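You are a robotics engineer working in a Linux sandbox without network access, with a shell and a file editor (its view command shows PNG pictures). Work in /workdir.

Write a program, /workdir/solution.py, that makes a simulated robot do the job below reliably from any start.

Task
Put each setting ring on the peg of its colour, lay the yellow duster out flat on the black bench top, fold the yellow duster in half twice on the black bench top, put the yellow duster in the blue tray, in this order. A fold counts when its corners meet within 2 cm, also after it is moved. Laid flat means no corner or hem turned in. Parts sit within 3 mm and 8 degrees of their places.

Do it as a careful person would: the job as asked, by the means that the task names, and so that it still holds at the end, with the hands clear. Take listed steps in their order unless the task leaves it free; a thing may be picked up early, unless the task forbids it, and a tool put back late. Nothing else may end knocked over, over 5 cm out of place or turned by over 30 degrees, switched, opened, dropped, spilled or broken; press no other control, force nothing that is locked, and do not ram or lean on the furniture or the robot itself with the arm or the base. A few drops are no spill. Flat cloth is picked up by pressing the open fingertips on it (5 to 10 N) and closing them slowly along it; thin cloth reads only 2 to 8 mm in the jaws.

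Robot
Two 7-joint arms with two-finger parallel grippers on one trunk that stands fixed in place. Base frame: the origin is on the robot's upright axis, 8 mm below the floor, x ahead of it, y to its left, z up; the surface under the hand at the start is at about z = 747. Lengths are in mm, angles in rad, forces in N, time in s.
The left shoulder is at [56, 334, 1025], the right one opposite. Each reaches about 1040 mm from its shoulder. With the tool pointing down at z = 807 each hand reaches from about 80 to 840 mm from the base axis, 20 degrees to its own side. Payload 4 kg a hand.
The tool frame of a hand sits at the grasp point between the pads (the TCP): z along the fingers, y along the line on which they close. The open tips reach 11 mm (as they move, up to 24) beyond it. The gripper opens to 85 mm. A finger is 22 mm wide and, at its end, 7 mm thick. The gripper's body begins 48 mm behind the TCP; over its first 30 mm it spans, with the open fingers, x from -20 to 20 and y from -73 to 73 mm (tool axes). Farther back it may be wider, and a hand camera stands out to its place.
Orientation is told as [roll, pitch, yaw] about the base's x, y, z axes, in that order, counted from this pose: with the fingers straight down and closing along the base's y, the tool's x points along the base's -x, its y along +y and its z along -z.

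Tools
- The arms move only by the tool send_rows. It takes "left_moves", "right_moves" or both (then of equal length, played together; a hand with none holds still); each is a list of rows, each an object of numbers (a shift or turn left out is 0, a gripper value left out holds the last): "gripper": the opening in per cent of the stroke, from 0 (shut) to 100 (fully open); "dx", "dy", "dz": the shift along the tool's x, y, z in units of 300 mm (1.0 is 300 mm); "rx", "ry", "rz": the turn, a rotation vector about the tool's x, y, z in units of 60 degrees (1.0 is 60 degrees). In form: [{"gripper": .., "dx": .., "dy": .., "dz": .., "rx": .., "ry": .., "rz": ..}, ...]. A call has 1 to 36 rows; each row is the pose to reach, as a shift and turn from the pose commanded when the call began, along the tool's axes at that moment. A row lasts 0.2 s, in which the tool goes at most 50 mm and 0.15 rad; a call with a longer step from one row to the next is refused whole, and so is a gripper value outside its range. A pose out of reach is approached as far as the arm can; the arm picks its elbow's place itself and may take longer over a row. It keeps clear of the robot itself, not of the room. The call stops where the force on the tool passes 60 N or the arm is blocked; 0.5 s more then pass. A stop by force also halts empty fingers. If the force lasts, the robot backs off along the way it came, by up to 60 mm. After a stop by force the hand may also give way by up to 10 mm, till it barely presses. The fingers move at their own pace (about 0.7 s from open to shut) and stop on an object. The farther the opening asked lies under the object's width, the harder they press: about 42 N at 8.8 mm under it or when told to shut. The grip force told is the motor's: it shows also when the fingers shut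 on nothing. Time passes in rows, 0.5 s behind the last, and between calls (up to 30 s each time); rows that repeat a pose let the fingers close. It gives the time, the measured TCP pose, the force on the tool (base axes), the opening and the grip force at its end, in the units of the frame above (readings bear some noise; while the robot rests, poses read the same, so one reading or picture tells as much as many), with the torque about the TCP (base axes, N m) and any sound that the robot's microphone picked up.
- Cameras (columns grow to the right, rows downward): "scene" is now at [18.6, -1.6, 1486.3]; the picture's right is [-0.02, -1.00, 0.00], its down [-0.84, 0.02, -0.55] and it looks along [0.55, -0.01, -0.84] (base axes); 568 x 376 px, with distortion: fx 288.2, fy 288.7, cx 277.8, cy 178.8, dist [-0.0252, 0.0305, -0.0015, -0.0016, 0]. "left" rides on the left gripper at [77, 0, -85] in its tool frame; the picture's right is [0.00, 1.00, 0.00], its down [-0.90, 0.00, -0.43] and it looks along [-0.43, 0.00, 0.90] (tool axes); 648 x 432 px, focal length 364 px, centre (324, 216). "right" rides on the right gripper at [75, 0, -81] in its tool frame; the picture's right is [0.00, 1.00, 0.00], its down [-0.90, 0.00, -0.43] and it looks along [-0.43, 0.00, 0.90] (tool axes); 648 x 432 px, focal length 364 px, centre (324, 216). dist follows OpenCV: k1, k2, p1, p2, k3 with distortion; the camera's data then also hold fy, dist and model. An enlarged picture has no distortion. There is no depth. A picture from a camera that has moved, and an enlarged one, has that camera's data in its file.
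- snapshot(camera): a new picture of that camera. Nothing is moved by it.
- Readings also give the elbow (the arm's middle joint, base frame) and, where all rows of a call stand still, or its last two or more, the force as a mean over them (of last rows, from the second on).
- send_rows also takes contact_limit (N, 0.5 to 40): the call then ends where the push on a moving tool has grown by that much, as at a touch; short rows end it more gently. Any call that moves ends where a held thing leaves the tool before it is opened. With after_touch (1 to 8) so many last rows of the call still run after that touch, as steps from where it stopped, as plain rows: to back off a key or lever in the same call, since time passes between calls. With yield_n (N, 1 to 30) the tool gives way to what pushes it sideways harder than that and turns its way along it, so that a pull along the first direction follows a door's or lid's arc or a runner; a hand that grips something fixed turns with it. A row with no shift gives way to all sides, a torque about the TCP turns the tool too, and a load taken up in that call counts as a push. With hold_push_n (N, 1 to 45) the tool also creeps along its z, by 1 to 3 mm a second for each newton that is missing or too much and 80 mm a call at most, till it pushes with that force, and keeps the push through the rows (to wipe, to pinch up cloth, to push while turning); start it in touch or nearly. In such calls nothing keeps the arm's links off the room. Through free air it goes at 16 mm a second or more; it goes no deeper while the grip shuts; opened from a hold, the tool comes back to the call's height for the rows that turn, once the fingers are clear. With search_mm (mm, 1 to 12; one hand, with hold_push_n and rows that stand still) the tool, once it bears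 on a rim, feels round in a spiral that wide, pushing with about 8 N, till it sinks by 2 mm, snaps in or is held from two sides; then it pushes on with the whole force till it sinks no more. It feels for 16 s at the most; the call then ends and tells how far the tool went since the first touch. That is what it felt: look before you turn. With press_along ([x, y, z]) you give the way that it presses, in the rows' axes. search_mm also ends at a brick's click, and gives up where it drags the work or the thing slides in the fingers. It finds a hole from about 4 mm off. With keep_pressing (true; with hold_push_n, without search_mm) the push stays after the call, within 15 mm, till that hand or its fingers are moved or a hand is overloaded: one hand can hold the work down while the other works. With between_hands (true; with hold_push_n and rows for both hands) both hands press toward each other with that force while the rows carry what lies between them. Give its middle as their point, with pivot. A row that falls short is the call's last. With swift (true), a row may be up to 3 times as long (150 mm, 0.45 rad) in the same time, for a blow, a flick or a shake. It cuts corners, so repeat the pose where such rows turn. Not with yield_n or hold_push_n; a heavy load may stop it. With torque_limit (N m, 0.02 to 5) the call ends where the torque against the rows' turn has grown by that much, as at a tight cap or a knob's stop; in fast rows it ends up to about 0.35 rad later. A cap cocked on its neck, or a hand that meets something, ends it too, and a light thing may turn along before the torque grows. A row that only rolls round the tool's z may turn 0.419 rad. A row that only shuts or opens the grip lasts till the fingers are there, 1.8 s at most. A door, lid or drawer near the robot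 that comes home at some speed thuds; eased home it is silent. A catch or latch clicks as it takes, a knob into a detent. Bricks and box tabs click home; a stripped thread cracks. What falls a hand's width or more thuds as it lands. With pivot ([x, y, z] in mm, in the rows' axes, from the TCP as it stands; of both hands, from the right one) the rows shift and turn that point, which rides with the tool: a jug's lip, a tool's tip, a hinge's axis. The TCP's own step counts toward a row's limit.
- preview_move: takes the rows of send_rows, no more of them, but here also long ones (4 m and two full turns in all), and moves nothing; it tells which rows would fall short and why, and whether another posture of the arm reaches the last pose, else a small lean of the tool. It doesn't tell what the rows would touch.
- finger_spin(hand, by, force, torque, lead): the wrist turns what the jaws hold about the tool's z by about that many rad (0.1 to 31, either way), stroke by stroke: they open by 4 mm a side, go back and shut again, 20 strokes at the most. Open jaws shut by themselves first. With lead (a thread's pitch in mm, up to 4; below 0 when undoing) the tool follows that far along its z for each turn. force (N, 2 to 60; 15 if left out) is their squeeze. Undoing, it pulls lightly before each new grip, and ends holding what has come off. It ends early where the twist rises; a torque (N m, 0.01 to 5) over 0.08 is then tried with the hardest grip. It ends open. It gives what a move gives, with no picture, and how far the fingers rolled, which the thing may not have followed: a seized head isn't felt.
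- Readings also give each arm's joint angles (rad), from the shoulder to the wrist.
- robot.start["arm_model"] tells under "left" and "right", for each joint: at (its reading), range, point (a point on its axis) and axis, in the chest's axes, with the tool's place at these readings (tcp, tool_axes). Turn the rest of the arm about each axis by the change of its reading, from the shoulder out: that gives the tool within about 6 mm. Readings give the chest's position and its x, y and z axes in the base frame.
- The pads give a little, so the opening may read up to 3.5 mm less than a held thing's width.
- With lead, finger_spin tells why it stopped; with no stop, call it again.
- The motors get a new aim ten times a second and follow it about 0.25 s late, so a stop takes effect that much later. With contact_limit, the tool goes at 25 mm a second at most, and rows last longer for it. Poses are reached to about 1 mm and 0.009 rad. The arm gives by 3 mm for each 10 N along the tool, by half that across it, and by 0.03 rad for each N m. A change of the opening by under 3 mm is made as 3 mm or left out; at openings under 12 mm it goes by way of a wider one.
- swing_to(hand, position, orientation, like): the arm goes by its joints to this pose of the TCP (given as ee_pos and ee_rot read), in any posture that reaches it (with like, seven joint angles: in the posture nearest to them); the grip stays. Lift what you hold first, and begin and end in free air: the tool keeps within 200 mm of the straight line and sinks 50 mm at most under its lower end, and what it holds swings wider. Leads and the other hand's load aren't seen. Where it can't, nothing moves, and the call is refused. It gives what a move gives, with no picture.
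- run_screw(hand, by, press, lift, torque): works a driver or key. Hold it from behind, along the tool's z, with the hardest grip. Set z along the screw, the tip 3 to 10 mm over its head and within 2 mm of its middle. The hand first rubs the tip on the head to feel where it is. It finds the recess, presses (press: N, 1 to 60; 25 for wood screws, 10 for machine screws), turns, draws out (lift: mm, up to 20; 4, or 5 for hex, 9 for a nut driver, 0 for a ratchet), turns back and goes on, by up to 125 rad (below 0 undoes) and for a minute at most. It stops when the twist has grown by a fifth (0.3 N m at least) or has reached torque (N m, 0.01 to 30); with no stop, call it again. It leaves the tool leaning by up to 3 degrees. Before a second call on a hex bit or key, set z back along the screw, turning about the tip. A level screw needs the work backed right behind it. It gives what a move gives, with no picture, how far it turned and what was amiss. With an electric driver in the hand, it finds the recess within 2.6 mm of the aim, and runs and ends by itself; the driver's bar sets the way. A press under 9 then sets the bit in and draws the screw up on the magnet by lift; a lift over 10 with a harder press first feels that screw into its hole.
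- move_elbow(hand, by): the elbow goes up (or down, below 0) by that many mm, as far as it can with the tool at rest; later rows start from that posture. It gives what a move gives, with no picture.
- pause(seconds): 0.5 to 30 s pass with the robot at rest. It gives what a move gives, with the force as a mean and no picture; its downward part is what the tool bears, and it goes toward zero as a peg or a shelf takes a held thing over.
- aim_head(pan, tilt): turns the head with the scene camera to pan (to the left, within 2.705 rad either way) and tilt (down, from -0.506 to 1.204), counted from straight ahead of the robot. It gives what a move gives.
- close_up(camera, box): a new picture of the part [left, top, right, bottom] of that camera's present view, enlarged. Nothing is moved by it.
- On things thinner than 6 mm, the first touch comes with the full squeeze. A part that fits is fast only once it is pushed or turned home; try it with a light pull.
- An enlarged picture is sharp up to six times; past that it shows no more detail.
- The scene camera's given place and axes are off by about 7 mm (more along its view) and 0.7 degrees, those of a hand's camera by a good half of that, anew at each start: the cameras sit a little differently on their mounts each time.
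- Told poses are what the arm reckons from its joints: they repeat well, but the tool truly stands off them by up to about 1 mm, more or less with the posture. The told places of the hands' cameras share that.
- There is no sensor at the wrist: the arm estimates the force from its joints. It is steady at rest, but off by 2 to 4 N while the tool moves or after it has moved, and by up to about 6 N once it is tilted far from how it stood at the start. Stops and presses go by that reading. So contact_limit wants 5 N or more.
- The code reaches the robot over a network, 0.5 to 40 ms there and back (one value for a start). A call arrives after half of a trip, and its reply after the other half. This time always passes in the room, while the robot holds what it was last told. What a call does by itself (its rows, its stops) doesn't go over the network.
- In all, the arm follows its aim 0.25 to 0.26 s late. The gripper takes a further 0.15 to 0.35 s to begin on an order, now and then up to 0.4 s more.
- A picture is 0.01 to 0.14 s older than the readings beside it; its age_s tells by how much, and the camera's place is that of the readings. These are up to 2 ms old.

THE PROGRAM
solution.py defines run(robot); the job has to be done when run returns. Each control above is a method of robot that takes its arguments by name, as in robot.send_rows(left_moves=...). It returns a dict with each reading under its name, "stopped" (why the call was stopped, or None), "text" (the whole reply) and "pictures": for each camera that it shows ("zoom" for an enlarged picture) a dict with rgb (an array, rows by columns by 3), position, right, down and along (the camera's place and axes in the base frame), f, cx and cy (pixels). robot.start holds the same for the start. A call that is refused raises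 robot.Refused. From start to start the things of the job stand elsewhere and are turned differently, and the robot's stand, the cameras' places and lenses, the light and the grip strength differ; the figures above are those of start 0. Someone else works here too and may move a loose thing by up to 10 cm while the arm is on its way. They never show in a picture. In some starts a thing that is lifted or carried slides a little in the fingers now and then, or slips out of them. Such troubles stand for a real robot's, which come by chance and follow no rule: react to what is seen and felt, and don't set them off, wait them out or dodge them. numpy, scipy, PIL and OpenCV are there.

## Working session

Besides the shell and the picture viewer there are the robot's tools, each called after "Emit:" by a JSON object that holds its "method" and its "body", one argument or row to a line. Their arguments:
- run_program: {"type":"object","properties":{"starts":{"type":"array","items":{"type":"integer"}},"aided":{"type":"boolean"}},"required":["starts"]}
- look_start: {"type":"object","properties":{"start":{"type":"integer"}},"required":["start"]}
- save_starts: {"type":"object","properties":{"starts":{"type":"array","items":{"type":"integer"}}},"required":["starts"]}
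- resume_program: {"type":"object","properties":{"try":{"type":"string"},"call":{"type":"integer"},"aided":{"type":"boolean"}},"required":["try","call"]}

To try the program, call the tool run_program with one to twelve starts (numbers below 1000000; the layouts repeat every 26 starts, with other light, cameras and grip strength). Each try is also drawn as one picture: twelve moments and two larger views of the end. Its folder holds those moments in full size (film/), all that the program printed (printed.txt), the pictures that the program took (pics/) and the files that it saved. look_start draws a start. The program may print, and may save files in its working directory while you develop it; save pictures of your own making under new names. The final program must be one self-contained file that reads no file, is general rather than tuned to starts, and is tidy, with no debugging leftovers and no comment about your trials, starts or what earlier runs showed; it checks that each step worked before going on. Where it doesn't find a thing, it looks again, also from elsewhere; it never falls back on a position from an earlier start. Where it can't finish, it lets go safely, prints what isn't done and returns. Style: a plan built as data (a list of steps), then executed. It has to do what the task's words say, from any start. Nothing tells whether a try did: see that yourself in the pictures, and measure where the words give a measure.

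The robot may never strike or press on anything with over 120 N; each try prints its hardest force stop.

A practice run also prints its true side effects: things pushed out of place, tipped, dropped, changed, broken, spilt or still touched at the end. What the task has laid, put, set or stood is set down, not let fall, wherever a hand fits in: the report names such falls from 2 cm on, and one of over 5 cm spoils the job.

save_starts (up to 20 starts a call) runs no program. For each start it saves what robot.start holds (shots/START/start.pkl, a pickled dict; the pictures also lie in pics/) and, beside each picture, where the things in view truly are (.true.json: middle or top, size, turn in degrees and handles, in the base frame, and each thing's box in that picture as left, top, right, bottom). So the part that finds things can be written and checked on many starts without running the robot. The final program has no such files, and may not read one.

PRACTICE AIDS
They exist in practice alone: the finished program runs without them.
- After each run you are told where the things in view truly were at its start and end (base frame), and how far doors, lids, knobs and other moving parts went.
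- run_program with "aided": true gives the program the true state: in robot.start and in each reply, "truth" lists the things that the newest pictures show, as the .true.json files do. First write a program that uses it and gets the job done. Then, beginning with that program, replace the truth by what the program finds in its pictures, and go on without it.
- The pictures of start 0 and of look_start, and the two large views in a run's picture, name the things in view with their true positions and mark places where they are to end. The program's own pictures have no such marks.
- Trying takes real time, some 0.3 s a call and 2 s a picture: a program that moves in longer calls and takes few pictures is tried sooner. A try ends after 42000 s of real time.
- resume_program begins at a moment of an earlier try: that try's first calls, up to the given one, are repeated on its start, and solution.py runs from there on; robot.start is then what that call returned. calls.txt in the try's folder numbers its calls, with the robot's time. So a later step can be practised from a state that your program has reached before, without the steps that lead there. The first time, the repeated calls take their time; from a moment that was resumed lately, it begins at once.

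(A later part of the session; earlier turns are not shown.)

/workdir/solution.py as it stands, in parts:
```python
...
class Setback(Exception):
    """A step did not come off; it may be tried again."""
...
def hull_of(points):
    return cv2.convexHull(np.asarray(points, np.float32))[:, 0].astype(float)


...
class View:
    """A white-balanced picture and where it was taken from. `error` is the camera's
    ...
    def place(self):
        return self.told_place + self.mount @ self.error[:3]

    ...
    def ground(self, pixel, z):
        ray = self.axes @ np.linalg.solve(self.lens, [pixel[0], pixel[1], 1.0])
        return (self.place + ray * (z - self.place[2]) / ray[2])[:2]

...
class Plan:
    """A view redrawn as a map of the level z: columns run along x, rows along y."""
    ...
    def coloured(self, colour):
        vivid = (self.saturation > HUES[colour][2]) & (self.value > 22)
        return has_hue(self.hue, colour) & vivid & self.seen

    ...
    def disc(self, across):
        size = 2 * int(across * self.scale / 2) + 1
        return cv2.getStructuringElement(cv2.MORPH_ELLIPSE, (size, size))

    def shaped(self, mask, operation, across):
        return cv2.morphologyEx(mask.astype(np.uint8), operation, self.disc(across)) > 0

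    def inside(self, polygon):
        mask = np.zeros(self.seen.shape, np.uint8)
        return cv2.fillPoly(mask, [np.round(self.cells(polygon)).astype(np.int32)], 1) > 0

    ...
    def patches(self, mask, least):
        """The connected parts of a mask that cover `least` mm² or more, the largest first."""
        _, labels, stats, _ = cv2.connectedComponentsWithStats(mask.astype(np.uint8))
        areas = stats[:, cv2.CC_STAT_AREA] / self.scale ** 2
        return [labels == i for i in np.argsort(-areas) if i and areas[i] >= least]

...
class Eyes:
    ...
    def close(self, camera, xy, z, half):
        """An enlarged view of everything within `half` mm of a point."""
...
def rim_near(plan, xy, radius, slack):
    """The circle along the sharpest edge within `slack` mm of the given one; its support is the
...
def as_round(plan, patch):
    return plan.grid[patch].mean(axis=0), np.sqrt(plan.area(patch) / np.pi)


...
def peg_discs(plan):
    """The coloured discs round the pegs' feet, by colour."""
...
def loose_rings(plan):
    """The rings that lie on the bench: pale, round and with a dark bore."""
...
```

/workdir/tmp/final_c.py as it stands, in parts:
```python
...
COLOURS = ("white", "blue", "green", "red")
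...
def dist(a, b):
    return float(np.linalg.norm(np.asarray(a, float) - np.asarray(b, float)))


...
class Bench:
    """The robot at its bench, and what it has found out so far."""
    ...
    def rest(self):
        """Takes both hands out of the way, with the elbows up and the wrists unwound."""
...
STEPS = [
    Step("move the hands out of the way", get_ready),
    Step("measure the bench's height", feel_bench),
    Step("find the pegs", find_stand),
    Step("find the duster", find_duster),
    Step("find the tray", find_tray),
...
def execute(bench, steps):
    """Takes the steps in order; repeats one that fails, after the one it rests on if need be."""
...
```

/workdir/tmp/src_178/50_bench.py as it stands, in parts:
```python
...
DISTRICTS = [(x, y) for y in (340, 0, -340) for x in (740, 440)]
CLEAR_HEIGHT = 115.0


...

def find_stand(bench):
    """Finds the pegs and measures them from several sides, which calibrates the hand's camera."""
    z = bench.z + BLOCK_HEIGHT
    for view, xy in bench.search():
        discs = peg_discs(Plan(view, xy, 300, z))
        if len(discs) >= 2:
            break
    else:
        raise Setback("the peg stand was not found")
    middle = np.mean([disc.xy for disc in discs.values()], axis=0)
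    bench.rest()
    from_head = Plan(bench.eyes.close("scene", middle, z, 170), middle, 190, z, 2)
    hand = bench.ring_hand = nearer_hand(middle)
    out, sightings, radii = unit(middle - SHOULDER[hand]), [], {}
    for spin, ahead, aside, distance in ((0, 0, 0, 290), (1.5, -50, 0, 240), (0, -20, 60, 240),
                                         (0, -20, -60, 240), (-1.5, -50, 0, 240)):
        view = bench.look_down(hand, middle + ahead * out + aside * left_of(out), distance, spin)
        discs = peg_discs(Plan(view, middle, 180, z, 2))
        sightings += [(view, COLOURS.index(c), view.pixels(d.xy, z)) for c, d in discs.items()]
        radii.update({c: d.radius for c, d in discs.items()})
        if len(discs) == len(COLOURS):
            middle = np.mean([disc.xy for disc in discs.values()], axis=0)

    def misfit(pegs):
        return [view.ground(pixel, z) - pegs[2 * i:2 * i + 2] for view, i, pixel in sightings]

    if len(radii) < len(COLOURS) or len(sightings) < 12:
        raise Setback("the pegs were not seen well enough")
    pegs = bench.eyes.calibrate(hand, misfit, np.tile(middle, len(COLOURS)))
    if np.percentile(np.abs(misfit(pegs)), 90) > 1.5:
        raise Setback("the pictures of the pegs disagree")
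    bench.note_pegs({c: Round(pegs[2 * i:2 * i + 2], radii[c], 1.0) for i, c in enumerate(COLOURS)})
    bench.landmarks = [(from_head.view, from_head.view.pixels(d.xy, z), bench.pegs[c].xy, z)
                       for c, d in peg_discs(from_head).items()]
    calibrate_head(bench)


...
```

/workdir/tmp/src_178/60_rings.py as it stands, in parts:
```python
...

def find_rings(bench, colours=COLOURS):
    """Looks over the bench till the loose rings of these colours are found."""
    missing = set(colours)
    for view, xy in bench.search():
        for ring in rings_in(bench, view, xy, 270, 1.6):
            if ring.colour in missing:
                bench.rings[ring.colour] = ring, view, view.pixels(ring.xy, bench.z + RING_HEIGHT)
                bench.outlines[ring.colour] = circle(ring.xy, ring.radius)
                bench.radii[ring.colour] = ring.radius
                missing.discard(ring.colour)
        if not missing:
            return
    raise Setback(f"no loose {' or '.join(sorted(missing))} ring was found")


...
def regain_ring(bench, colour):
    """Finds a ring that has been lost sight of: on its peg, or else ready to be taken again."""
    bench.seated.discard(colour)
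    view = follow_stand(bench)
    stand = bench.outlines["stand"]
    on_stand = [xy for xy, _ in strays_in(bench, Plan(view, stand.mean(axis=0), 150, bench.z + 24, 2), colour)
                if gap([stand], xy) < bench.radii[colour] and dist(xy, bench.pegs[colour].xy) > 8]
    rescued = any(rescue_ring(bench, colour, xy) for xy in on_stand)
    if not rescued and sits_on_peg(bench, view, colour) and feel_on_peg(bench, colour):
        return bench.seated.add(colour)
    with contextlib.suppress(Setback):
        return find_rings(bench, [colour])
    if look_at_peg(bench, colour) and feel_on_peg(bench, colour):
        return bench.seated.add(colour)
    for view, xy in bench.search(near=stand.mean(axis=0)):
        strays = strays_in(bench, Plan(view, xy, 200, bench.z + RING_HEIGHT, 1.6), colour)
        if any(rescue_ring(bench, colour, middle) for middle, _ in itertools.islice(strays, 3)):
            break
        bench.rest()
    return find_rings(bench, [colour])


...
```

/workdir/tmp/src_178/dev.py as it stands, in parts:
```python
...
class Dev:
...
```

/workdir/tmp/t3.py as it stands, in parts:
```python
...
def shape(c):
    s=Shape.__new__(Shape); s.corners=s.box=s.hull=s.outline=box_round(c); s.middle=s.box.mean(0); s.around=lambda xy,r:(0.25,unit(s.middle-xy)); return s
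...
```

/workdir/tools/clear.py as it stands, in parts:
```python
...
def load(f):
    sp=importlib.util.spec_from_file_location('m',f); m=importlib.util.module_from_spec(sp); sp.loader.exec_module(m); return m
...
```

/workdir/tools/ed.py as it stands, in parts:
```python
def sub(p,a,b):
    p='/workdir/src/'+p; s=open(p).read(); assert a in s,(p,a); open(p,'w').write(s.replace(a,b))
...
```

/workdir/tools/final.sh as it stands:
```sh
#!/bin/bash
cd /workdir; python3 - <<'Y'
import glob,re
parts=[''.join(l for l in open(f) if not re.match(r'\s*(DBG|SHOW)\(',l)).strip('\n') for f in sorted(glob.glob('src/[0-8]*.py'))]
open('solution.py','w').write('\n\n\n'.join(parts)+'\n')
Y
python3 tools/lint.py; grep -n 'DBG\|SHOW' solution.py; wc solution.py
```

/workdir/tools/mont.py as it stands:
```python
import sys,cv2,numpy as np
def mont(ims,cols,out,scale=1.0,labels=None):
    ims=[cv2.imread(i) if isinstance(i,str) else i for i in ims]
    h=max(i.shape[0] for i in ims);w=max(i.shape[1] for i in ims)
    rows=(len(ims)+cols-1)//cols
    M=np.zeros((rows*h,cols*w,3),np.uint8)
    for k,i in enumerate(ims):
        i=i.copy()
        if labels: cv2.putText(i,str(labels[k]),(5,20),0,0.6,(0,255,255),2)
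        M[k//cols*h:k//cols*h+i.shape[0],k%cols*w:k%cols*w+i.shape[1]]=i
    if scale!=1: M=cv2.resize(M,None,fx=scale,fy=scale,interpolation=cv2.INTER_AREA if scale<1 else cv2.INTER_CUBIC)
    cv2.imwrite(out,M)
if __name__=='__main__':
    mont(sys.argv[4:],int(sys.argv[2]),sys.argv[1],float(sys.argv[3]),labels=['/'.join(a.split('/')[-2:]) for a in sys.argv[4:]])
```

View /workdir/tmp/a.png

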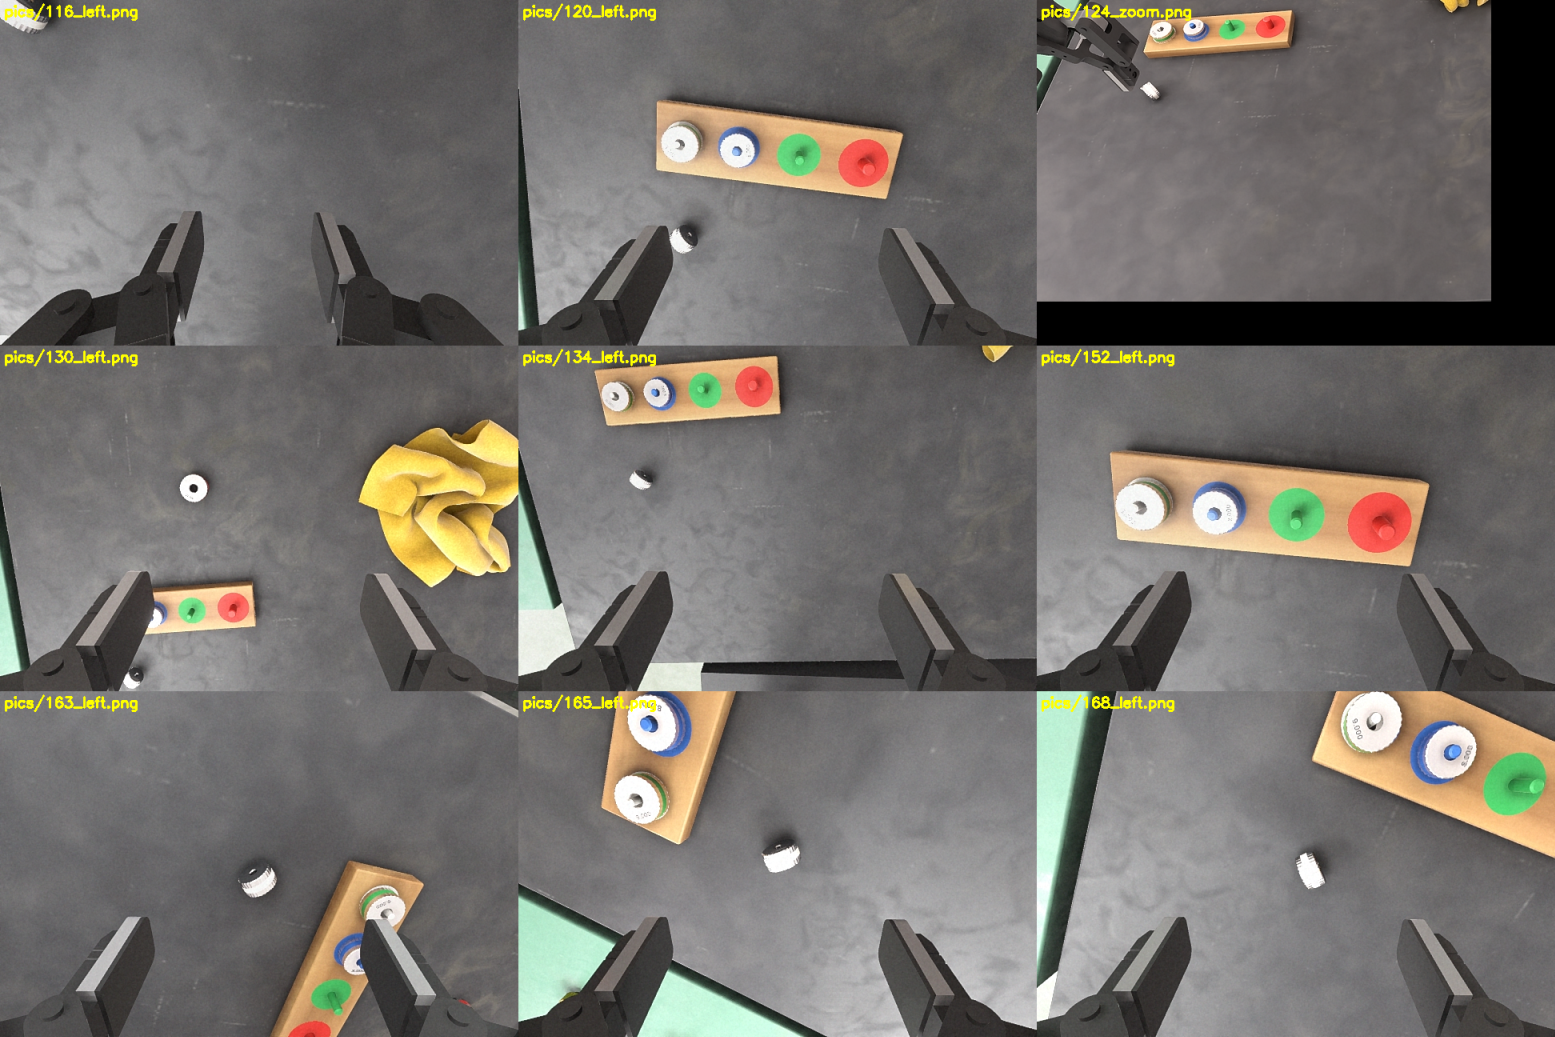

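```bash
cd /workdir; export PYTHONPATH=$PYTHONPATH:tools:.; sed -n '/^def band_colour/,/^def tops_of/p' solution.py | head -70; grep -n 'def loose_rings' solution.py; cat > tools/rr.py <<'E'
import sys,json,cv2,numpy as np, solution as S
def view(f):
    j=json.load(open(f[:-3]+'json')); j['rgb']=cv2.imread(f)[:,:,::-1]
    return S.View(j,np.eye(3),np.zeros(6))
def rings(f,z,scale=None):
    v=view(f); h,w=v.rgb.shape[:2]; xy=v.ground(np.array([w/2,h/2]),z); far=v.place[2]-z>350
    return S.loose_rings(S.Plan(v,xy,270 if far else 150,z+S.RING_HEIGHT,1.6 if far else 2.5))
if __name__=='__main__':
    for f in sys.argv[2:]: print(f[-13:],[(r.colour,np.round(r.xy).astype(int).tolist(),round(float(r.radius),1)) for r in rings(f,float(sys.argv[1]))])
E
P=runs/179_start43/pics; python3 tools/rr.py 734 $P/{044_zoom,045_zoom,047_left,050_left,062_zoom,063_zoom,064_zoom,065_zoom,070_left,074_left,076_left,078_left}.png
```

```text
def band_colour(plan, xy, radius):
    """The colour on the side of a ring that faces the camera; None if it does not show."""
    facing = heading(plan.view.place[:2] - xy)
    side = np.array([[plan.view.lifted(xy + radius * toward(facing + a), plan.z - below, plan.z)
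                      for a in np.linspace(-0.7, 0.7, 15)] for below in (5, 7, 9)])
    if np.linalg.norm(side[1] - xy, axis=1).max() < radius + 1.5:
        return None
    typical = np.median(plan.sample(plan.rgb, side), axis=(0, 1), keepdims=True)
    hue, saturation, _ = cv2.cvtColor(typical, cv2.COLOR_RGB2HSV)[0, 0]
    if saturation < 0.14:
        return "white"
    return next((c for c in COLOURS if c in HUES and has_hue(hue, c)), None)


def loose_rings(plan):
    """The rings that lie on the bench: pale, round and with a dark bore."""
    rings, patches = [], []
    for share in (0.0, 0.75):
        whole = ndimage.binary_fill_holes(pale(plan, share))
        patches += plan.patches(plan.shaped(whole, cv2.MORPH_OPEN, 14), 350)
    for patch in patches:
        middle, size = as_round(plan, patch)
        if size > 27 or any(dist(middle, ring.xy) < 15 for ring in rings):
            continue
        dark = patch & (plan.value < 0.72 * np.median(plan.value[patch]))
        holes = [as_round(plan, hole) for hole in
                 plan.patches(plan.shaped(dark, cv2.MORPH_OPEN, 3), 12)]
        holes = [(xy, bore) for xy, bore in holes if dist(xy, middle) < 7 and bore < 0.5 * size]
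        if not holes:
            continue
        xy, bore = holes[0]
        outline = patch & ~ndimage.binary_erosion(patch)
        rough = np.percentile(np.linalg.norm(plan.grid[outline] - xy, axis=1), 25)
        rim = rim_near(plan, xy, rough, 1.5)
        if rim.support > 0.55 and dist(rim.xy, xy) < 1.5:
            rings.append(Ring(rim.xy, rim.radius, bore, band_colour(plan, rim.xy, rim.radius)))
    return rings


def front_edge(plan):
    """A point on the bench's front edge and the way from there onto the bench. The top's front
    face shows as a thin dark line."""
    ys = np.arange(-330.0, 331.0, 10.0)
    xs = np.arange(150.0, 420.0)
    found = []
    for slope in np.arange(-0.3, 0.3, 0.004):
        lines = np.stack([xs[:, None] + slope * ys, np.tile(ys, (len(xs), 1))], axis=-1)
        shade = np.log(plan.sample(plan.value, lines) + 5)
        dip = np.median(np.minimum(shade[:-20], shade[20:]) - shade[10:-10], axis=1)
        found.append((dip.max(), xs[10 + dip.argmax()], slope))
    _, x, slope = max(found)
    return np.array([x + 5, 0.0]), unit([1.0, -slope])


def side_edge(plan, front, side):
    """A point on the bench's left (1) or right (-1) edge, beyond which all is brighter, and the
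    way from there onto the bench."""
    point, inward = front
    outward, reach = side * left_of(inward), np.arange(250.0, 800.0, 4.0)
    lines = point + reach[:, None, None] * outward + np.arange(30.0, 750.0, 10.0)[:, None] * inward
    shade = np.percentile(plan.sample(plan.rgb[..., 1], lines), 45, axis=1)
    beyond = np.r_[shade[:-1] > 1.6 * np.median(shade[:40]), True]
    return point + (reach[beyond.argmax()] - 25) * outward, -outward


def tops_of(plan, colour, height, least):
575:def loose_rings(plan):
/044_zoom.png [('red', [787, 435], 19.1)]
/045_zoom.png [('green', [427, 383], 16.0), ('blue', [483, 419], 15.1), ('white', [403, 547], 13.0)]
/047_left.png [('white', [399, 543], 13.0), ('blue', [479, 412], 15.3)]
/050_left.png [('white', [398, 544], 13.0)]
/062_zoom.png [('red', [787, 435], 19.1)]
/063_zoom.png [('green', [427, 383], 16.0), ('blue', [483, 419], 15.1)]
/064_zoom.png []
/065_zoom.png []
/070_left.png [(None, [783, 428], 18.9)]
/074_left.png [(None, [603, 488], 19.1), ('white', [424, 377], 16.1), ('white', [481, 413], 15.0)]
/076_left.png [('green', [423, 378], 15.9), (None, [480, 414], 14.8)]
/078_left.png [('green', [423, 379], 16.0), ('blue', [480, 415], 14.8)]
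```

```bash
cd /workdir; export PYTHONPATH=$PYTHONPATH:tools:.; python3 - <<'E'
from ed import *
sub('60_rings.py','''def find_rings(bench, colours=COLOURS):''','''def is_what_it_seems(bench, ring):
    """A hidden band looks white, so a ring must also be of the size known for its colour, and
    must not lie where one of another colour was seen."""
    size = bench.radii.get(ring.colour, ring.radius)
    others = [other for other, _, _ in bench.rings.values() if other.colour != ring.colour]
    return abs(ring.radius - size) < 1.2 and all(dist(ring.xy, other.xy) > 15 for other in others)


def find_rings(bench, colours=COLOURS):''')
sub('60_rings.py','''            if ring.colour in missing:
''','''            if ring.colour in missing and (ring.colour != "white" or is_white_ring(bench, ring)):
''')
sub('60_rings.py','''def is_what_it_seems(bench, ring):
    """A hidden band looks white, so a ring must also be of the size known for its colour, and
    must not lie where one of another colour was seen."""
    size = bench.radii.get(ring.colour, ring.radius)
    others = [other for other, _, _ in bench.rings.values() if other.colour != ring.colour]
''','''def is_white_ring(bench, ring):
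    """Any band looks white from steeply above. So the white ring must also be of its known size,
    and must not lie where another ring was seen."""
    size = bench.radii.get("white", ring.radius)
    others = [other for other, _, _ in bench.rings.values() if other.colour != "white"]
''')
sub('60_rings.py','''RING_HEIGHT, 1.6), colour)
        if any(''','''RING_HEIGHT, 1.6), colour)
        bench.rest()
        if any(''')
E
tools/final.sh; awk 'length>110' solution.py; diff tmp/final_c.py solution.py; cp solution.py tmp/final_d.py
python3 - <<'E'
# radii of all rings, by colour, in the head's first search pictures of the last whole tries
import glob,re,numpy as np
from rr import rings
Z={16:737,17:737,18:732,19:733,20:736,21:747,22:742,23:738,24:747,25:741}
for s,z in Z.items():
    fs=[f for f in sorted(glob.glob(f'runs/176_start{s}/pics/0[45]?_*.png')) if 'scene' not in f and 'right' not in f][:6]
    R={}
    for f in fs:
        for r in rings(f,z): R.setdefault(r.colour,[]).append(('h' if 'zoom' in f else 'c')+'%.1f'%r.radius)
    print(s,{c:v for c,v in R.items() if c in('white','blue')})
E
tools/exp.sh <<'X'
MOST=330
def run(robot):
    r=Dev(robot,False); b=Bench(r)
    execute(b,STEPS[:10]+STEPS[-1:]); r.snapshot(camera='scene'); raise SystemExit('practice build')
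X
```

```text
 2018 11347 94563 solution.py
896a897,904
> def is_white_ring(bench, ring):
>     """Any band looks white from steeply above. So the white ring must also be of its known size,
>     and must not lie where another ring was seen."""
>     size = bench.radii.get("white", ring.radius)
>     others = [other for other, _, _ in bench.rings.values() if other.colour != "white"]
>     return abs(ring.radius - size) < 1.2 and all(dist(ring.xy, other.xy) > 15 for other in others)
> 
> 
902c910
<             if ring.colour in missing:
---
>             if ring.colour in missing and (ring.colour != "white" or is_white_ring(bench, ring)):
1202a1211
>         bench.rest()
16 {'white': ['h13.1', 'h13.1', 'c13.2', 'c13.5', 'c13.2'], 'blue': ['h15.0']}
17 {'blue': ['h14.8', 'c14.9'], 'white': ['h12.9', 'c12.8', 'c12.8']}
18 {'blue': ['h15.0', 'h15.1'], 'white': ['h13.1', 'c12.9', 'c12.6', 'c12.2']}
19 {'white': ['h13.1', 'h13.2'], 'blue': ['h15.2', 'h15.3']}
20 {'blue': ['h14.9', 'h15.0'], 'white': ['h13.0', 'c12.7']}
21 {'blue': ['h15.1', 'h15.1'], 'white': ['h12.9']}
22 {'white': ['h13.2', 'h13.2'], 'blue': ['h15.2']}
23 {'white': ['h12.9', 'c13.1', 'c13.2'], 'blue': ['h14.9']}
24 {'white': ['h12.7', 'c12.4', 'c12.2'], 'blue': ['h14.7', 'h14.6']}
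25 {'white': ['h13.1', 'c12.4', 'c12.2'], 'blue': ['h15.3', 'c14.4', 'c14.1']}
```

Emit:
{"method": "run_program", "body": {
  "starts": [43,304,305,308,309,310,311,306],
  "aided": true
}}

```text
start 43: the program crashed; ended at 258 s after 166 calls; force stops 0; side effects: none; picture: runs/180_start43/film.png
truly, at the start (base frame, mm): wooden peg stand middle [603.0, 454.0, 753.0], turned -84.0 degrees; white-banded setting ring middle [399.0, 544.0, 741.0], turned -117.0 degrees; blue-banded setting ring middle [479.0, 416.0, 741.0], turned -31.0 degrees; green-banded setting ring middle [423.0, 379.0, 741.0], turned 156.0 degrees; red-banded setting ring middle [781.0, 431.0, 741.0], turned -116.0 degrees; yellow duster middle [764.0, 73.0, 753.0], its own corners [[668.0, 103.0, 739.0], [676.0, -31.0, 735.0], [863.0, 75.0, 735.0], [766.0, 199.0, 735.0]], 28% lying open; black bench top top [621.0, 100.0, 734.0], turned -87.0 degrees; tray top [578.0, -297.0, 738.0], turned -57.0 degrees; orange rubber stop middle [470.0, 817.0, 743.0], turned -87.0 degrees; brass thumb nut middle [535.0, 821.0, 742.0], turned -87.0 degrees; brass thumb nut middle [600.0, 825.0, 742.0], turned -87.0 degrees; black clamp bar middle [561.0, 888.0, 739.0], turned -88.0 degrees
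truly, at the end (base frame, mm): wooden peg stand middle [603.0, 453.0, 753.0], turned -84.0 degrees; white-banded setting ring middle [594.0, 538.0, 759.0], turned -87.0 degrees; blue-banded setting ring middle [599.0, 488.0, 759.0], turned 15.0 degrees; green-banded setting ring middle [604.0, 433.0, 759.0], turned -119.0 degrees; red-banded setting ring middle [610.0, 373.0, 759.0], turned -73.0 degrees; yellow duster middle [764.0, 73.0, 753.0], its own corners [[668.0, 103.0, 739.0], [676.0, -31.0, 735.0], [863.0, 75.0, 735.0], [766.0, 199.0, 735.0]], 28% lying open; black bench top top [621.0, 100.0, 734.0], turned -87.0 degrees; tray top [578.0, -297.0, 738.0], turned -57.0 degrees; blue tray middle [578.0, -297.0, 747.0], turned -57.0 degrees
# 73 Could not put the green ring on its peg this time: stopped in row 4 (left hand): the held thing left the tool; the commanded pose is now the measured one
All steps are done.
practice build

start 304: the program crashed; ended at 99 s after 56 calls; force stops 0; side effects: none; picture: runs/180_start304/film.png
truly, at the start (base frame, mm): wooden peg stand middle [507.0, 169.0, 762.0], turned -160.0 degrees; white-banded setting ring middle [371.0, 271.0, 750.0], turned 44.0 degrees; blue-banded setting ring middle [516.0, 274.0, 750.0], turned -138.0 degrees; green-banded setting ring middle [634.0, 437.0, 750.0], turned -1.0 degrees; red-banded setting ring middle [655.0, 374.0, 750.0], turned 176.0 degrees; yellow duster middle [754.0, -90.0, 762.0], its own corners [[679.0, -64.0, 748.0], [660.0, -170.0, 744.0], [799.0, -68.0, 770.0], [780.0, 50.0, 744.0]], 24% lying open; black bench top top [653.0, -48.0, 743.0], turned -86.0 degrees; tray top [729.0, -386.0, 747.0], turned -67.0 degrees; blue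 tray middle [729.0, -386.0, 756.0], turned -67.0 degrees; orange rubber stop middle [496.0, 668.0, 752.0], turned -86.0 degrees; brass thumb nut middle [561.0, 672.0, 751.0], turned -86.0 degrees; brass thumb nut middle [626.0, 676.0, 751.0], turned -86.0 degrees
truly, at the end (base frame, mm): wooden peg stand middle [507.0, 169.0, 762.0], turned -160.0 degrees; white-banded setting ring middle [371.0, 271.0, 750.0], turned 44.0 degrees; blue-banded setting ring middle [516.0, 274.0, 750.0], turned -138.0 degrees; green-banded setting ring middle [634.0, 437.0, 750.0], turned -1.0 degrees; red-banded setting ring middle [655.0, 374.0, 750.0], turned 176.0 degrees; yellow duster middle [754.0, -90.0, 762.0], its own corners [[679.0, -64.0, 748.0], [660.0, -170.0, 744.0], [799.0, -68.0, 770.0], [780.0, 50.0, 744.0]], 24% lying open; black bench top top [653.0, -48.0, 743.0], turned -86.0 degrees; tray top [729.0, -386.0, 747.0], turned -67.0 degrees; brass thumb nut middle [363.0, 709.0, 751.0], turned -86.0 degrees; orange rubber stop middle [496.0, 668.0, 752.0], turned -86.0 degrees
# 25 Could not find the pegs this time: the pegs were not seen well enough
# 39 Could not find the pegs this time: the pegs were not seen well enough
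# 53 Could not find the pegs this time: the pegs were not seen well enough
Not done: find the pegs; find the duster; find the tray; find the rings; put the white ring on its peg; put the blue ring on its peg; put the green ring on its peg; put the red ring on its peg; see that the rings are still on their pegs
practice build

start 305: the program crashed; ended at 208 s after 138 calls; force stops 0; side effects: none; picture: runs/180_start305/film.png
truly, at the start (base frame, mm): wooden peg stand middle [742.0, 303.0, 759.0], turned 170.0 degrees; white-banded setting ring middle [603.0, 168.0, 747.0], turned 58.0 degrees; blue-banded setting ring middle [608.0, 401.0, 747.0], turned -133.0 degrees; green-banded setting ring middle [433.0, 195.0, 747.0], turned -71.0 degrees; red-banded setting ring middle [552.0, 228.0, 747.0], turned -30.0 degrees; yellow duster middle [770.0, -43.0, 760.0], its own corners [[674.0, 1.0, 741.0], [684.0, -142.0, 741.0], [820.0, -24.0, 741.0], [795.0, 82.0, 741.0]], 24% lying open; black bench top top [673.0, -39.0, 740.0], turned -85.0 degrees; tray top [646.0, -402.0, 744.0], turned -108.0 degrees; blue tray middle [646.0, -402.0, 753.0], turned -108.0 degrees
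truly, at the end (base frame, mm): wooden peg stand middle [744.0, 303.0, 759.0], turned 170.0 degrees; white-banded setting ring middle [828.0, 288.0, 765.0], turned 71.0 degrees; blue-banded setting ring middle [778.0, 298.0, 765.0], turned 148.0 degrees; green-banded setting ring middle [725.0, 307.0, 765.0], turned -54.0 degrees; red-banded setting ring middle [665.0, 317.0, 765.0], turned -19.0 degrees; yellow duster middle [770.0, -43.0, 760.0], its own corners [[674.0, 1.0, 741.0], [684.0, -142.0, 741.0], [820.0, -24.0, 741.0], [795.0, 82.0, 741.0]], 24% lying open; black bench top top [673.0, -39.0, 740.0], turned -85.0 degrees; tray top [646.0, -402.0, 744.0], turned -108.0 degrees; brass thumb nut middle [362.0, 710.0, 748.0], turned -85.0 degrees; orange rubber stop middle [496.0, 673.0, 749.0], turned -85.0 degrees; blue tray middle [646.0, -402.0, 753.0], turned -108.0 degrees
# 61 Could not put the blue ring on its peg this time: stopped in row 7 (left hand): the held thing left the tool; the commanded pose is now the measured one
# 75 Could not put the blue ring on its peg this time: stopped in row 4 (left hand): the held thing left the tool; the commanded pose is now the measured one
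All steps are done.
practice build

start 308: the program crashed; ended at 161 s after 110 calls; force stops 0; side effects: none; picture: runs/180_start308/film.png
truly, at the start (base frame, mm): wooden peg stand middle [726.0, 329.0, 765.0], turned -142.0 degrees; white-banded setting ring middle [527.0, 407.0, 753.0], turned -13.0 degrees; blue-banded setting ring middle [479.0, 121.0, 753.0], turned 105.0 degrees; green-banded setting ring middle [351.0, 175.0, 753.0], turned -135.0 degrees; red-banded setting ring middle [540.0, 26.0, 753.0], turned 76.0 degrees; yellow duster middle [673.0, -76.0, 769.0], its own corners [[600.0, -35.0, 747.0], [606.0, -175.0, 747.0], [714.0, -65.0, 811.0], [619.0, 40.0, 753.0]], 20% lying open; black bench top top [661.0, -49.0, 746.0], turned -87.0 degrees; tray top [604.0, -358.0, 750.0], turned -106.0 degrees; blue tray middle [604.0, -358.0, 759.0], turned -106.0 degrees
truly, at the end (base frame, mm): wooden peg stand middle [725.0, 328.0, 765.0], turned -142.0 degrees; white-banded setting ring middle [793.0, 380.0, 771.0], turned -18.0 degrees; blue-banded setting ring middle [753.0, 350.0, 771.0], turned 132.0 degrees; green-banded setting ring middle [709.0, 316.0, 771.0], turned -108.0 degrees; red-banded setting ring middle [662.0, 280.0, 771.0], turned 103.0 degrees; yellow duster middle [673.0, -76.0, 769.0], its own corners [[600.0, -35.0, 747.0], [606.0, -175.0, 747.0], [714.0, -65.0, 811.0], [619.0, 40.0, 753.0]], 20% lying open; black bench top top [661.0, -49.0, 746.0], turned -87.0 degrees; tray top [604.0, -358.0, 750.0], turned -106.0 degrees; blue tray middle [604.0, -358.0, 759.0], turned -106.0 degrees; brass thumb nut middle [375.0, 710.0, 754.0], turned -87.0 degrees; orange rubber stop middle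 [508.0, 668.0, 755.0], turned -87.0 degrees
All steps are done.
practice build

start 309: the program crashed; ended at 162 s after 112 calls; force stops 0; side effects: none; picture: runs/180_start309/film.png
truly, at the start (base frame, mm): wooden peg stand middle [732.0, 161.0, 761.0], turned 57.0 degrees; white-banded setting ring middle [725.0, 367.0, 749.0], turned 51.0 degrees; blue-banded setting ring middle [415.0, -32.0, 749.0], turned -45.0 degrees; green-banded setting ring middle [388.0, 146.0, 749.0], turned -48.0 degrees; red-banded setting ring middle [580.0, 74.0, 749.0], turned -139.0 degrees; yellow duster middle [804.0, -162.0, 761.0], its own corners [[730.0, -133.0, 743.0], [720.0, -261.0, 743.0], [854.0, -153.0, 743.0], [748.0, -75.0, 744.0]], 24% lying open; black bench top top [686.0, -157.0, 742.0], turned -86.0 degrees; tray top [698.0, -421.0, 746.0], turned -101.0 degrees
truly, at the end (base frame, mm): wooden peg stand middle [732.0, 160.0, 761.0], turned 57.0 degrees; white-banded setting ring middle [685.0, 89.0, 767.0], turned 73.0 degrees; blue-banded setting ring middle [713.0, 130.0, 767.0], turned 17.0 degrees; green-banded setting ring middle [743.0, 177.0, 767.0], turned -3.0 degrees; red-banded setting ring middle [776.0, 227.0, 767.0], turned -104.0 degrees; yellow duster middle [804.0, -162.0, 761.0], its own corners [[730.0, -133.0, 743.0], [720.0, -261.0, 743.0], [854.0, -153.0, 743.0], [748.0, -75.0, 744.0]], 24% lying open; black bench top top [686.0, -157.0, 742.0], turned -86.0 degrees; tray top [698.0, -421.0, 746.0], turned -101.0 degrees; brass thumb nut middle [395.0, 600.0, 750.0], turned -86.0 degrees; blue push knob middle [385.0, 670.0, 755.0], turned -86.0 degrees; brass thumb nut middle [593.0, 563.0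, 750.0], turned -86.0 degrees; slide table middle [485.0, 672.0, 752.0], turned -89.0 degrees
All steps are done.
practice build

start 310: the program crashed; ended at 159 s after 115 calls; force stops 0; side effects: none; picture: runs/180_start310/film.png
truly, at the start (base frame, mm): wooden peg stand middle [680.0, 201.0, 767.0], turned -91.0 degrees; white-banded setting ring middle [727.0, 378.0, 755.0], turned -47.0 degrees; blue-banded setting ring middle [854.0, 96.0, 755.0], turned -98.0 degrees; green-banded setting ring middle [525.0, 116.0, 755.0], turned 118.0 degrees; red-banded setting ring middle [423.0, 61.0, 755.0], turned -161.0 degrees; yellow duster middle [706.0, -143.0, 770.0], its own corners [[641.0, -74.0, 749.0], [592.0, -200.0, 749.0], [770.0, -156.0, 749.0], [752.0, -28.0, 749.0]], 23% lying open; black bench top top [647.0, -141.0, 748.0], turned -97.0 degrees; tray top [551.0, -480.0, 752.0], turned -121.0 degrees; blue tray middle [551.0, -480.0, 761.0], turned -121.0 degrees
truly, at the end (base frame, mm): wooden peg stand middle [681.0, 202.0, 767.0], turned -91.0 degrees; white-banded setting ring middle [683.0, 287.0, 773.0], turned -108.0 degrees; blue-banded setting ring middle [682.0, 237.0, 773.0], turned -136.0 degrees; green-banded setting ring middle [681.0, 182.0, 773.0], turned 95.0 degrees; red-banded setting ring middle [679.0, 122.0, 773.0], turned -172.0 degrees; yellow duster middle [706.0, -143.0, 770.0], its own corners [[641.0, -74.0, 749.0], [592.0, -200.0, 749.0], [770.0, -156.0, 749.0], [752.0, -28.0, 749.0]], 23% lying open; black bench top top [647.0, -141.0, 748.0], turned -97.0 degrees; tray top [551.0, -480.0, 752.0], turned -121.0 degrees; blue tray middle [551.0, -480.0, 761.0], turned -121.0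 degrees; brass thumb nut middle [499.0, 656.0, 756.0], turned -97.0 degrees; orange rubber stop middle [622.0, 591.0, 757.0], turned -97.0 degrees
All steps are done.
practice build

start 311: the program crashed; ended at 248 s after 172 calls; force stops 0; side effects: none; picture: runs/180_start311/film.png
truly, at the start (base frame, mm): wooden peg stand middle [388.0, 302.0, 764.0], turned 24.0 degrees; white-banded setting ring middle [701.0, 146.0, 752.0], turned -80.0 degrees; blue-banded setting ring middle [700.0, 279.0, 752.0], turned 134.0 degrees; green-banded setting ring middle [588.0, 162.0, 752.0], turned -74.0 degrees; red-banded setting ring middle [635.0, 105.0, 752.0], turned 67.0 degrees; yellow duster middle [761.0, -69.0, 769.0], its own corners [[684.0, -20.0, 746.0], [690.0, -172.0, 746.0], [802.0, -53.0, 777.0], [709.0, 38.0, 746.0]], 21% lying open; black bench top top [638.0, -89.0, 745.0], turned -87.0 degrees; tray top [631.0, -445.0, 749.0], turned -89.0 degrees; blue tray middle [631.0, -445.0, 758.0], turned -89.0 degrees
truly, at the end (base frame, mm): wooden peg stand middle [388.0, 302.0, 764.0], turned 24.0 degrees; white-banded setting ring middle [311.0, 267.0, 770.0], turned -36.0 degrees; blue-banded setting ring middle [356.0, 288.0, 770.0], turned 132.0 degrees; green-banded setting ring middle [406.0, 310.0, 770.0], turned -71.0 degrees; red-banded setting ring middle [461.0, 335.0, 770.0], turned 86.0 degrees; yellow duster middle [761.0, -69.0, 769.0], its own corners [[684.0, -20.0, 746.0], [690.0, -172.0, 746.0], [802.0, -53.0, 777.0], [709.0, 38.0, 746.0]], 21% lying open; black bench top top [638.0, -89.0, 745.0], turned -87.0 degrees; tray top [631.0, -445.0, 749.0], turned -89.0 degrees; brass thumb nut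 middle [363.0, 674.0, 753.0], turned -87.0 degrees; orange rubber stop middle [495.0, 630.0, 754.0], turned -87.0 degrees; blue tray middle [631.0, -445.0, 758.0], turned -89.0 degrees; brass thumb nut middle [560.0, 633.0, 753.0], turned -87.0 degrees; blue push knob middle [354.0, 744.0, 758.0], turned -87.0 degrees
# 39 Could not put the white ring on its peg this time: the white ring is no longer where it was seen
# 54 Could not put the white ring on its peg this time: stopped in row 8 (left hand): the held thing left the tool; the commanded pose is now the measured one
# 70 Could not put the white ring on its peg this time: stopped in row 5 (left hand): the held thing left the tool; the commanded pose is now the measured one
# 118 Could not put the green ring on its peg this time: the green ring has shifted in the fingers
All steps are done.
practice build

start 306: the program crashed; ended at 223 s after 137 calls; force stops 0; side effects: none; picture: runs/180_start306/film.png
truly, at the start (base frame, mm): wooden peg stand middle [807.0, 286.0, 761.0], turned 171.0 degrees; white-banded setting ring middle [474.0, 243.0, 749.0], turned 170.0 degrees; blue-banded setting ring middle [763.0, 87.0, 749.0], turned 162.0 degrees; green-banded setting ring middle [635.0, 393.0, 749.0], turned -120.0 degrees; red-banded setting ring middle [609.0, -49.0, 749.0], turned -146.0 degrees; yellow duster middle [810.0, -62.0, 766.0], its own corners [[738.0, -22.0, 743.0], [742.0, -155.0, 743.0], [856.0, -44.0, 800.0], [778.0, 81.0, 752.0]], 20% lying open; black bench top top [707.0, -102.0, 742.0], turned -88.0 degrees; tray top [823.0, -390.0, 746.0], turned -60.0 degrees; blue tray middle [823.0, -390.0, 754.0], turned -60.0 degrees
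truly, at the end (base frame, mm): wooden peg stand middle [808.0, 286.0, 761.0], turned 171.0 degrees; white-banded setting ring middle [892.0, 272.0, 767.0], turned 143.0 degrees; blue-banded setting ring middle [843.0, 280.0, 767.0], turned -154.0 degrees; green-banded setting ring middle [789.0, 289.0, 767.0], turned -130.0 degrees; red-banded setting ring middle [729.0, 299.0, 767.0], turned -115.0 degrees; yellow duster middle [810.0, -62.0, 766.0], its own corners [[738.0, -22.0, 743.0], [742.0, -155.0, 743.0], [856.0, -44.0, 800.0], [776.0, 81.0, 752.0]], 20% lying open; black bench top top [707.0, -102.0, 742.0], turned -88.0 degrees; tray top [823.0, -390.0, 746.0], turned -60.0 degrees; brass thumb nut middle [440.0, 664.0, 750.0], turned -88.0 degrees; blue push knob middle [432.0, 734.0, 755.0], turned -88.0 degrees
# 56 Could not put the blue ring on its peg this time: the blue ring is no longer where it was seen
# 65 Could not put the blue ring on its peg this time: the blue ring is no longer where it was seen
# 73 Could not put the blue ring on its peg this time: the blue ring is no longer where it was seen
All steps are done.
practice build
```

```bash
cd /workdir; export PYTHONPATH=$PYTHONPATH:tools:.; cp tmp/final_d.py solution.py; P=runs/180_start304/pics; F=$(ls $P/*.png | grep -v 'scene\|right\|000_' | head -8); echo $F; python3 tools/mont.py tmp/a.png 3 0.7 $F; sed -n '/^def peg_discs/,/^def band_colour/p' solution.py; python3 - $F <<'E'
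import sys,numpy as np, solution as S
from rr import view
for f in sys.argv[1:]:
    v=view(f); p=S.Plan(v,np.array([507,169.]),180,743+S.BLOCK_HEIGHT,2)
    print(f[-13:],{c:(np.round(d.xy).astype(int).tolist(),round(float(d.radius),1)) for c,d in S.peg_discs(p).items()})
E
```

```text
runs/180_start304/pics/019_zoom.png runs/180_start304/pics/020_zoom.png runs/180_start304/pics/023_left.png runs/180_start304/pics/025_left.png runs/180_start304/pics/028_left.png runs/180_start304/pics/030_left.png runs/180_start304/pics/033_left.png runs/180_start304/pics/037_zoom.png
def peg_discs(plan):
    """The coloured discs round the pegs' feet, by colour."""
    wood, discs = plan.coloured("warm"), {}
    for colour in ("red", "green", "blue", "white"):
        mask = pale(plan) & (plan.saturation < 0.13) if colour == "white" else plan.coloured(colour)
        mask = plan.shaped(ndimage.binary_fill_holes(mask), cv2.MORPH_OPEN, 7)
        for patch in plan.patches(mask, 400):
            xy, radius = as_round(plan, plan.inside(hull_of(plan.grid[patch])))
            border = np.abs(np.linalg.norm(plan.grid - xy, axis=2) - radius - 4) < 2
            if radius < 32 and wood[border].mean() > 0.5 and plan.seen[border].all():
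                rim = rim_near(plan, xy, radius, 3.0)
                if rim.support > 0.6 and all(dist(xy, d.xy) > 30 for d in discs.values()):
                    discs[colour] = rim
    return discs


def band_colour(plan, xy, radius):
/019_zoom.png {'blue': ([551, 199], 19.0), 'white': ([599, 216], 17.5)}
/020_zoom.png {'red': ([442, 159], 23.1), 'green': ([499, 180], 19.9), 'blue': ([552, 199], 19.0), 'white': ([599, 216], 17.5)}
/023_left.png {'green': ([489, 160], 19.7), 'blue': ([540, 179], 18.8), 'white': ([587, 196], 17.1)}
/025_left.png {'white': ([590, 198], 17.1)}
/028_left.png {'green': ([489, 160], 19.7), 'blue': ([540, 179], 18.8), 'white': ([587, 196], 17.0)}
/030_left.png {'blue': ([539, 179], 18.9), 'white': ([586, 196], 17.1)}
/033_left.png {'green': ([486, 162], 19.7), 'blue': ([537, 181], 18.8), 'white': ([584, 198], 17.1)}
/037_zoom.png {'blue': ([551, 199], 19.0), 'white': ([599, 216], 17.5)}
```

View /workdir/tmp/a.png

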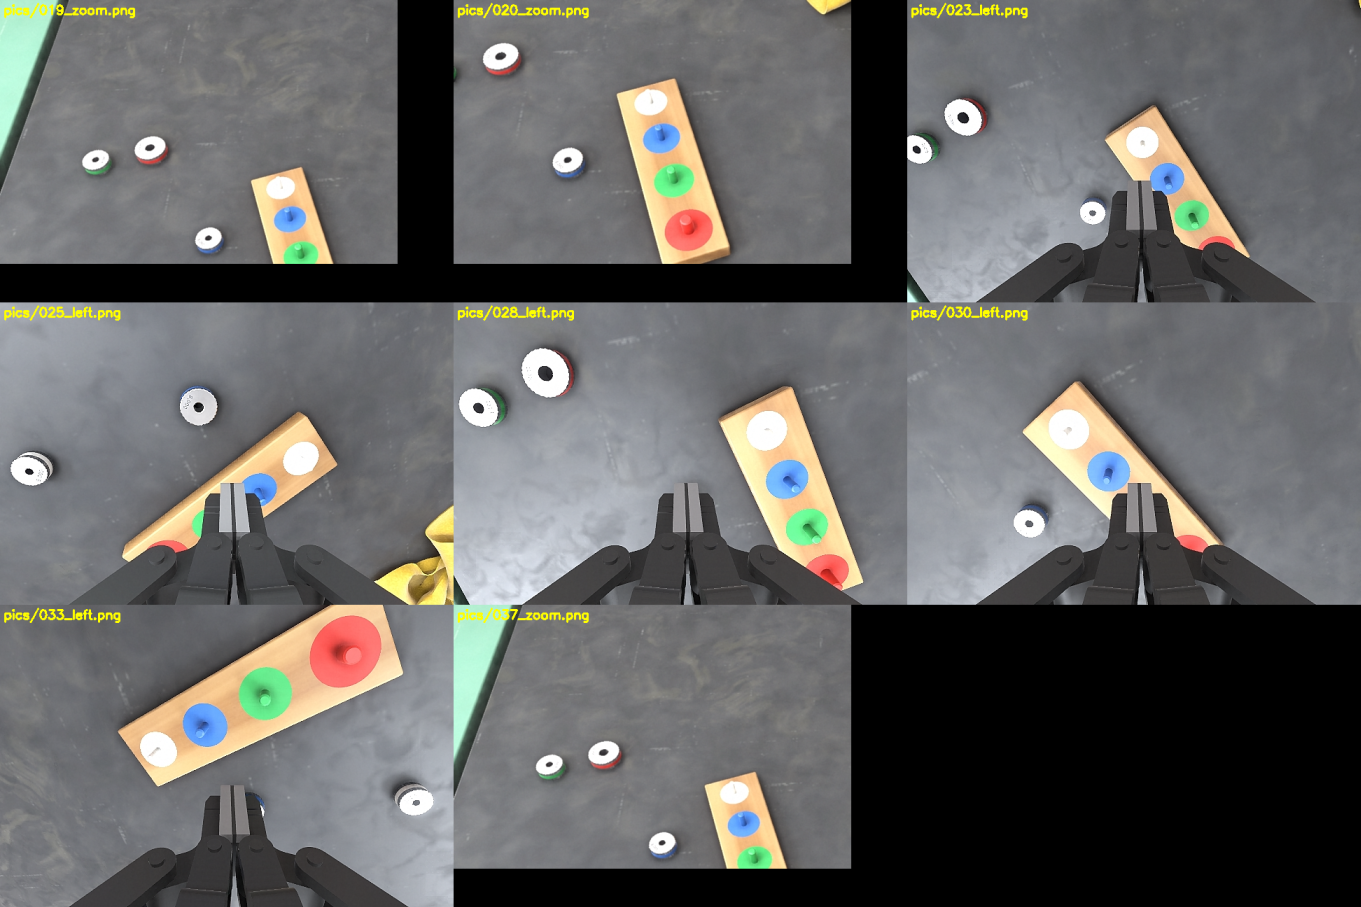

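```bash
cd /workdir; export PYTHONPATH=$PYTHONPATH:tools:.; python3 - <<'E'
import numpy as np, solution as S, cv2
from scipy import ndimage
from rr import view
v=view('runs/180_start304/pics/033_left.png'); plan=S.Plan(v,np.array([507,169.]),180,743+S.BLOCK_HEIGHT,2); wood=plan.coloured('warm')
mask=plan.shaped(ndimage.binary_fill_holes(plan.coloured('red')),cv2.MORPH_OPEN,7)
for patch in plan.patches(mask,400):
    xy,radius=S.as_round(plan,plan.inside(S.hull_of(plan.grid[patch]))); border=np.abs(np.linalg.norm(plan.grid-xy,axis=2)-radius-4)<2
    print(xy,radius,wood[border].mean(),plan.seen[border].mean(),S.rim_near(plan,xy,radius,3.0))
E
python3 - <<'E'
from ed import *
sub('50_bench.py','''def find_stand(bench):''','''def middle_of(discs):
    return np.mean([disc.xy for disc in discs.values()], axis=0)


def find_stand(bench):''')
sub('50_bench.py','''    middle = np.mean([disc.xy for disc in discs.values()], axis=0)
    bench.rest()
    from_head = Plan(bench.eyes.close("scene", middle, z, 170), middle, 190, z, 2)
''','''    bench.rest()
    from_head = Plan(bench.eyes.close("scene", middle_of(discs), z, 170), middle_of(discs), 190, z, 2)
    middle = middle_of({**discs, **peg_discs(from_head)})
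''')
sub('50_bench.py','''    for spin, ahead, aside, distance in ((0, 0, 0, 290), (1.5, -50, 0, 240), (0, -20, 60, 240),
                                         (0, -20, -60, 240), (-1.5, -50, 0, 240)):
''','''    for count, (spin, ahead, aside, distance) in enumerate(STAND_VIEWS, 1):
''')
sub('50_bench.py','''            middle = np.mean([disc.xy for disc in discs.values()], axis=0)

''','''            middle = middle_of(discs)
        if count >= 5 and len(radii) == len(COLOURS) and len(sightings) >= 12:
            break
    else:
        raise Setback("the pegs were not seen well enough")

''')
sub('50_bench.py','''    if len(radii) < len(COLOURS) or len(sightings) < 12:
        raise Setback("the pegs were not seen well enough")
''','')
sub('50_bench.py','''CLEAR_HEIGHT = 115.0
''','''STAND_VIEWS = [(0, 0, 0, 290), (1.5, -50, 0, 240), (0, -20, 60, 240), (0, -20, -60, 240), (-1.5, -50, 0, 240),
               (0, -100, 0, 300), (1.5, 0, -60, 300), (-1.5, 0, 60, 300)]
CLEAR_HEIGHT = 115.0
''')
E
grep -n 'middle_of' src/*.py | cut -c1-120; tools/final.sh; awk 'length>110' solution.py; cp solution.py tmp/final_d.py; grep -v '>>' runs/180_start306/log.txt | sed -n '/blue ring/,/green ring/p' | cut -c1-150 | head -20; ls runs/180_start306/pics/0[6-9]*.png | xargs -n1 basename | tr '\n' ' '
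```

```text
[429.77159161 141.74776373] 22.715200318375462 0.9940520446096655 0.9940520446096655 Round(xy=array([429.72354687, 141.73263456]), radius=np.float64(22.709158641080087), support=1.0)
src/50_bench.py:162:def middle_of(discs):
src/50_bench.py:176:    from_head = Plan(bench.eyes.close("scene", middle_of(discs), z, 170), middle_of(discs), 190, z, 
src/50_bench.py:177:    middle = middle_of({**discs, **peg_discs(from_head)})
src/50_bench.py:186:            middle = middle_of(discs)
 2025 11370 94758 solution.py
#53 STEP put the blue ring on its peg
#56 SETBACK the blue ring is no longer where it was seen
#58 STEP put the blue ring on its peg
#61 stand [221.3  66.9] [218.1  64.6] [ 1.2 -0.3]
#65 SETBACK the blue ring is no longer where it was seen
#66 STEP put the blue ring on its peg
#69 stand [221.   66.8] [218.1  64.6] [ 1.  -0.4]
#73 SETBACK the blue ring is no longer where it was seen
#74 STEP put the blue ring on its peg
#77 stand [221.8  67.2] [218.1  64.6] [ 1.8 -0.5]
#85 blue ([764. ,  86.3], 14.82, 0.99) (0.4, 2.31, 3.08)
#88 width 29.5 [0.4 0.1] -0.03 0.9
#90 held [-0.5 -0.3] -0.05 0.91 disc [ 0.1 -0.1] -0.34 0.86
#95 slide [-0.1 -0.1  0.4]
#98 STEP put the green ring on its peg
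066_left.png 070_left.png 076_left.png 079_zoom.png 081_left.png 086_left.png 089_zoom.png 091_left.png 096_left.png 099_zoom.png 
```

```bash
cd /workdir; export PYTHONPATH=$PYTHONPATH:tools:.; P=runs/180_start306/pics; F="$P/066_left.png $P/079_zoom.png $P/081_left.png $P/091_left.png $(ls $P/10*_left.png | head -2)"; python3 tools/mont.py tmp/a.png 3 0.6 $F; python3 tools/rr.py 742 $F
```

```text
/066_left.png []
/079_zoom.png [('green', [640, 389], 16.3), ('blue', [770, 79], 11.7)]
/081_left.png [(None, [767, 85], 15.2)]
/091_left.png [(None, [767, 85], 15.1)]
/103_left.png [(None, [767, 85], 15.1)]
/105_left.png []
```

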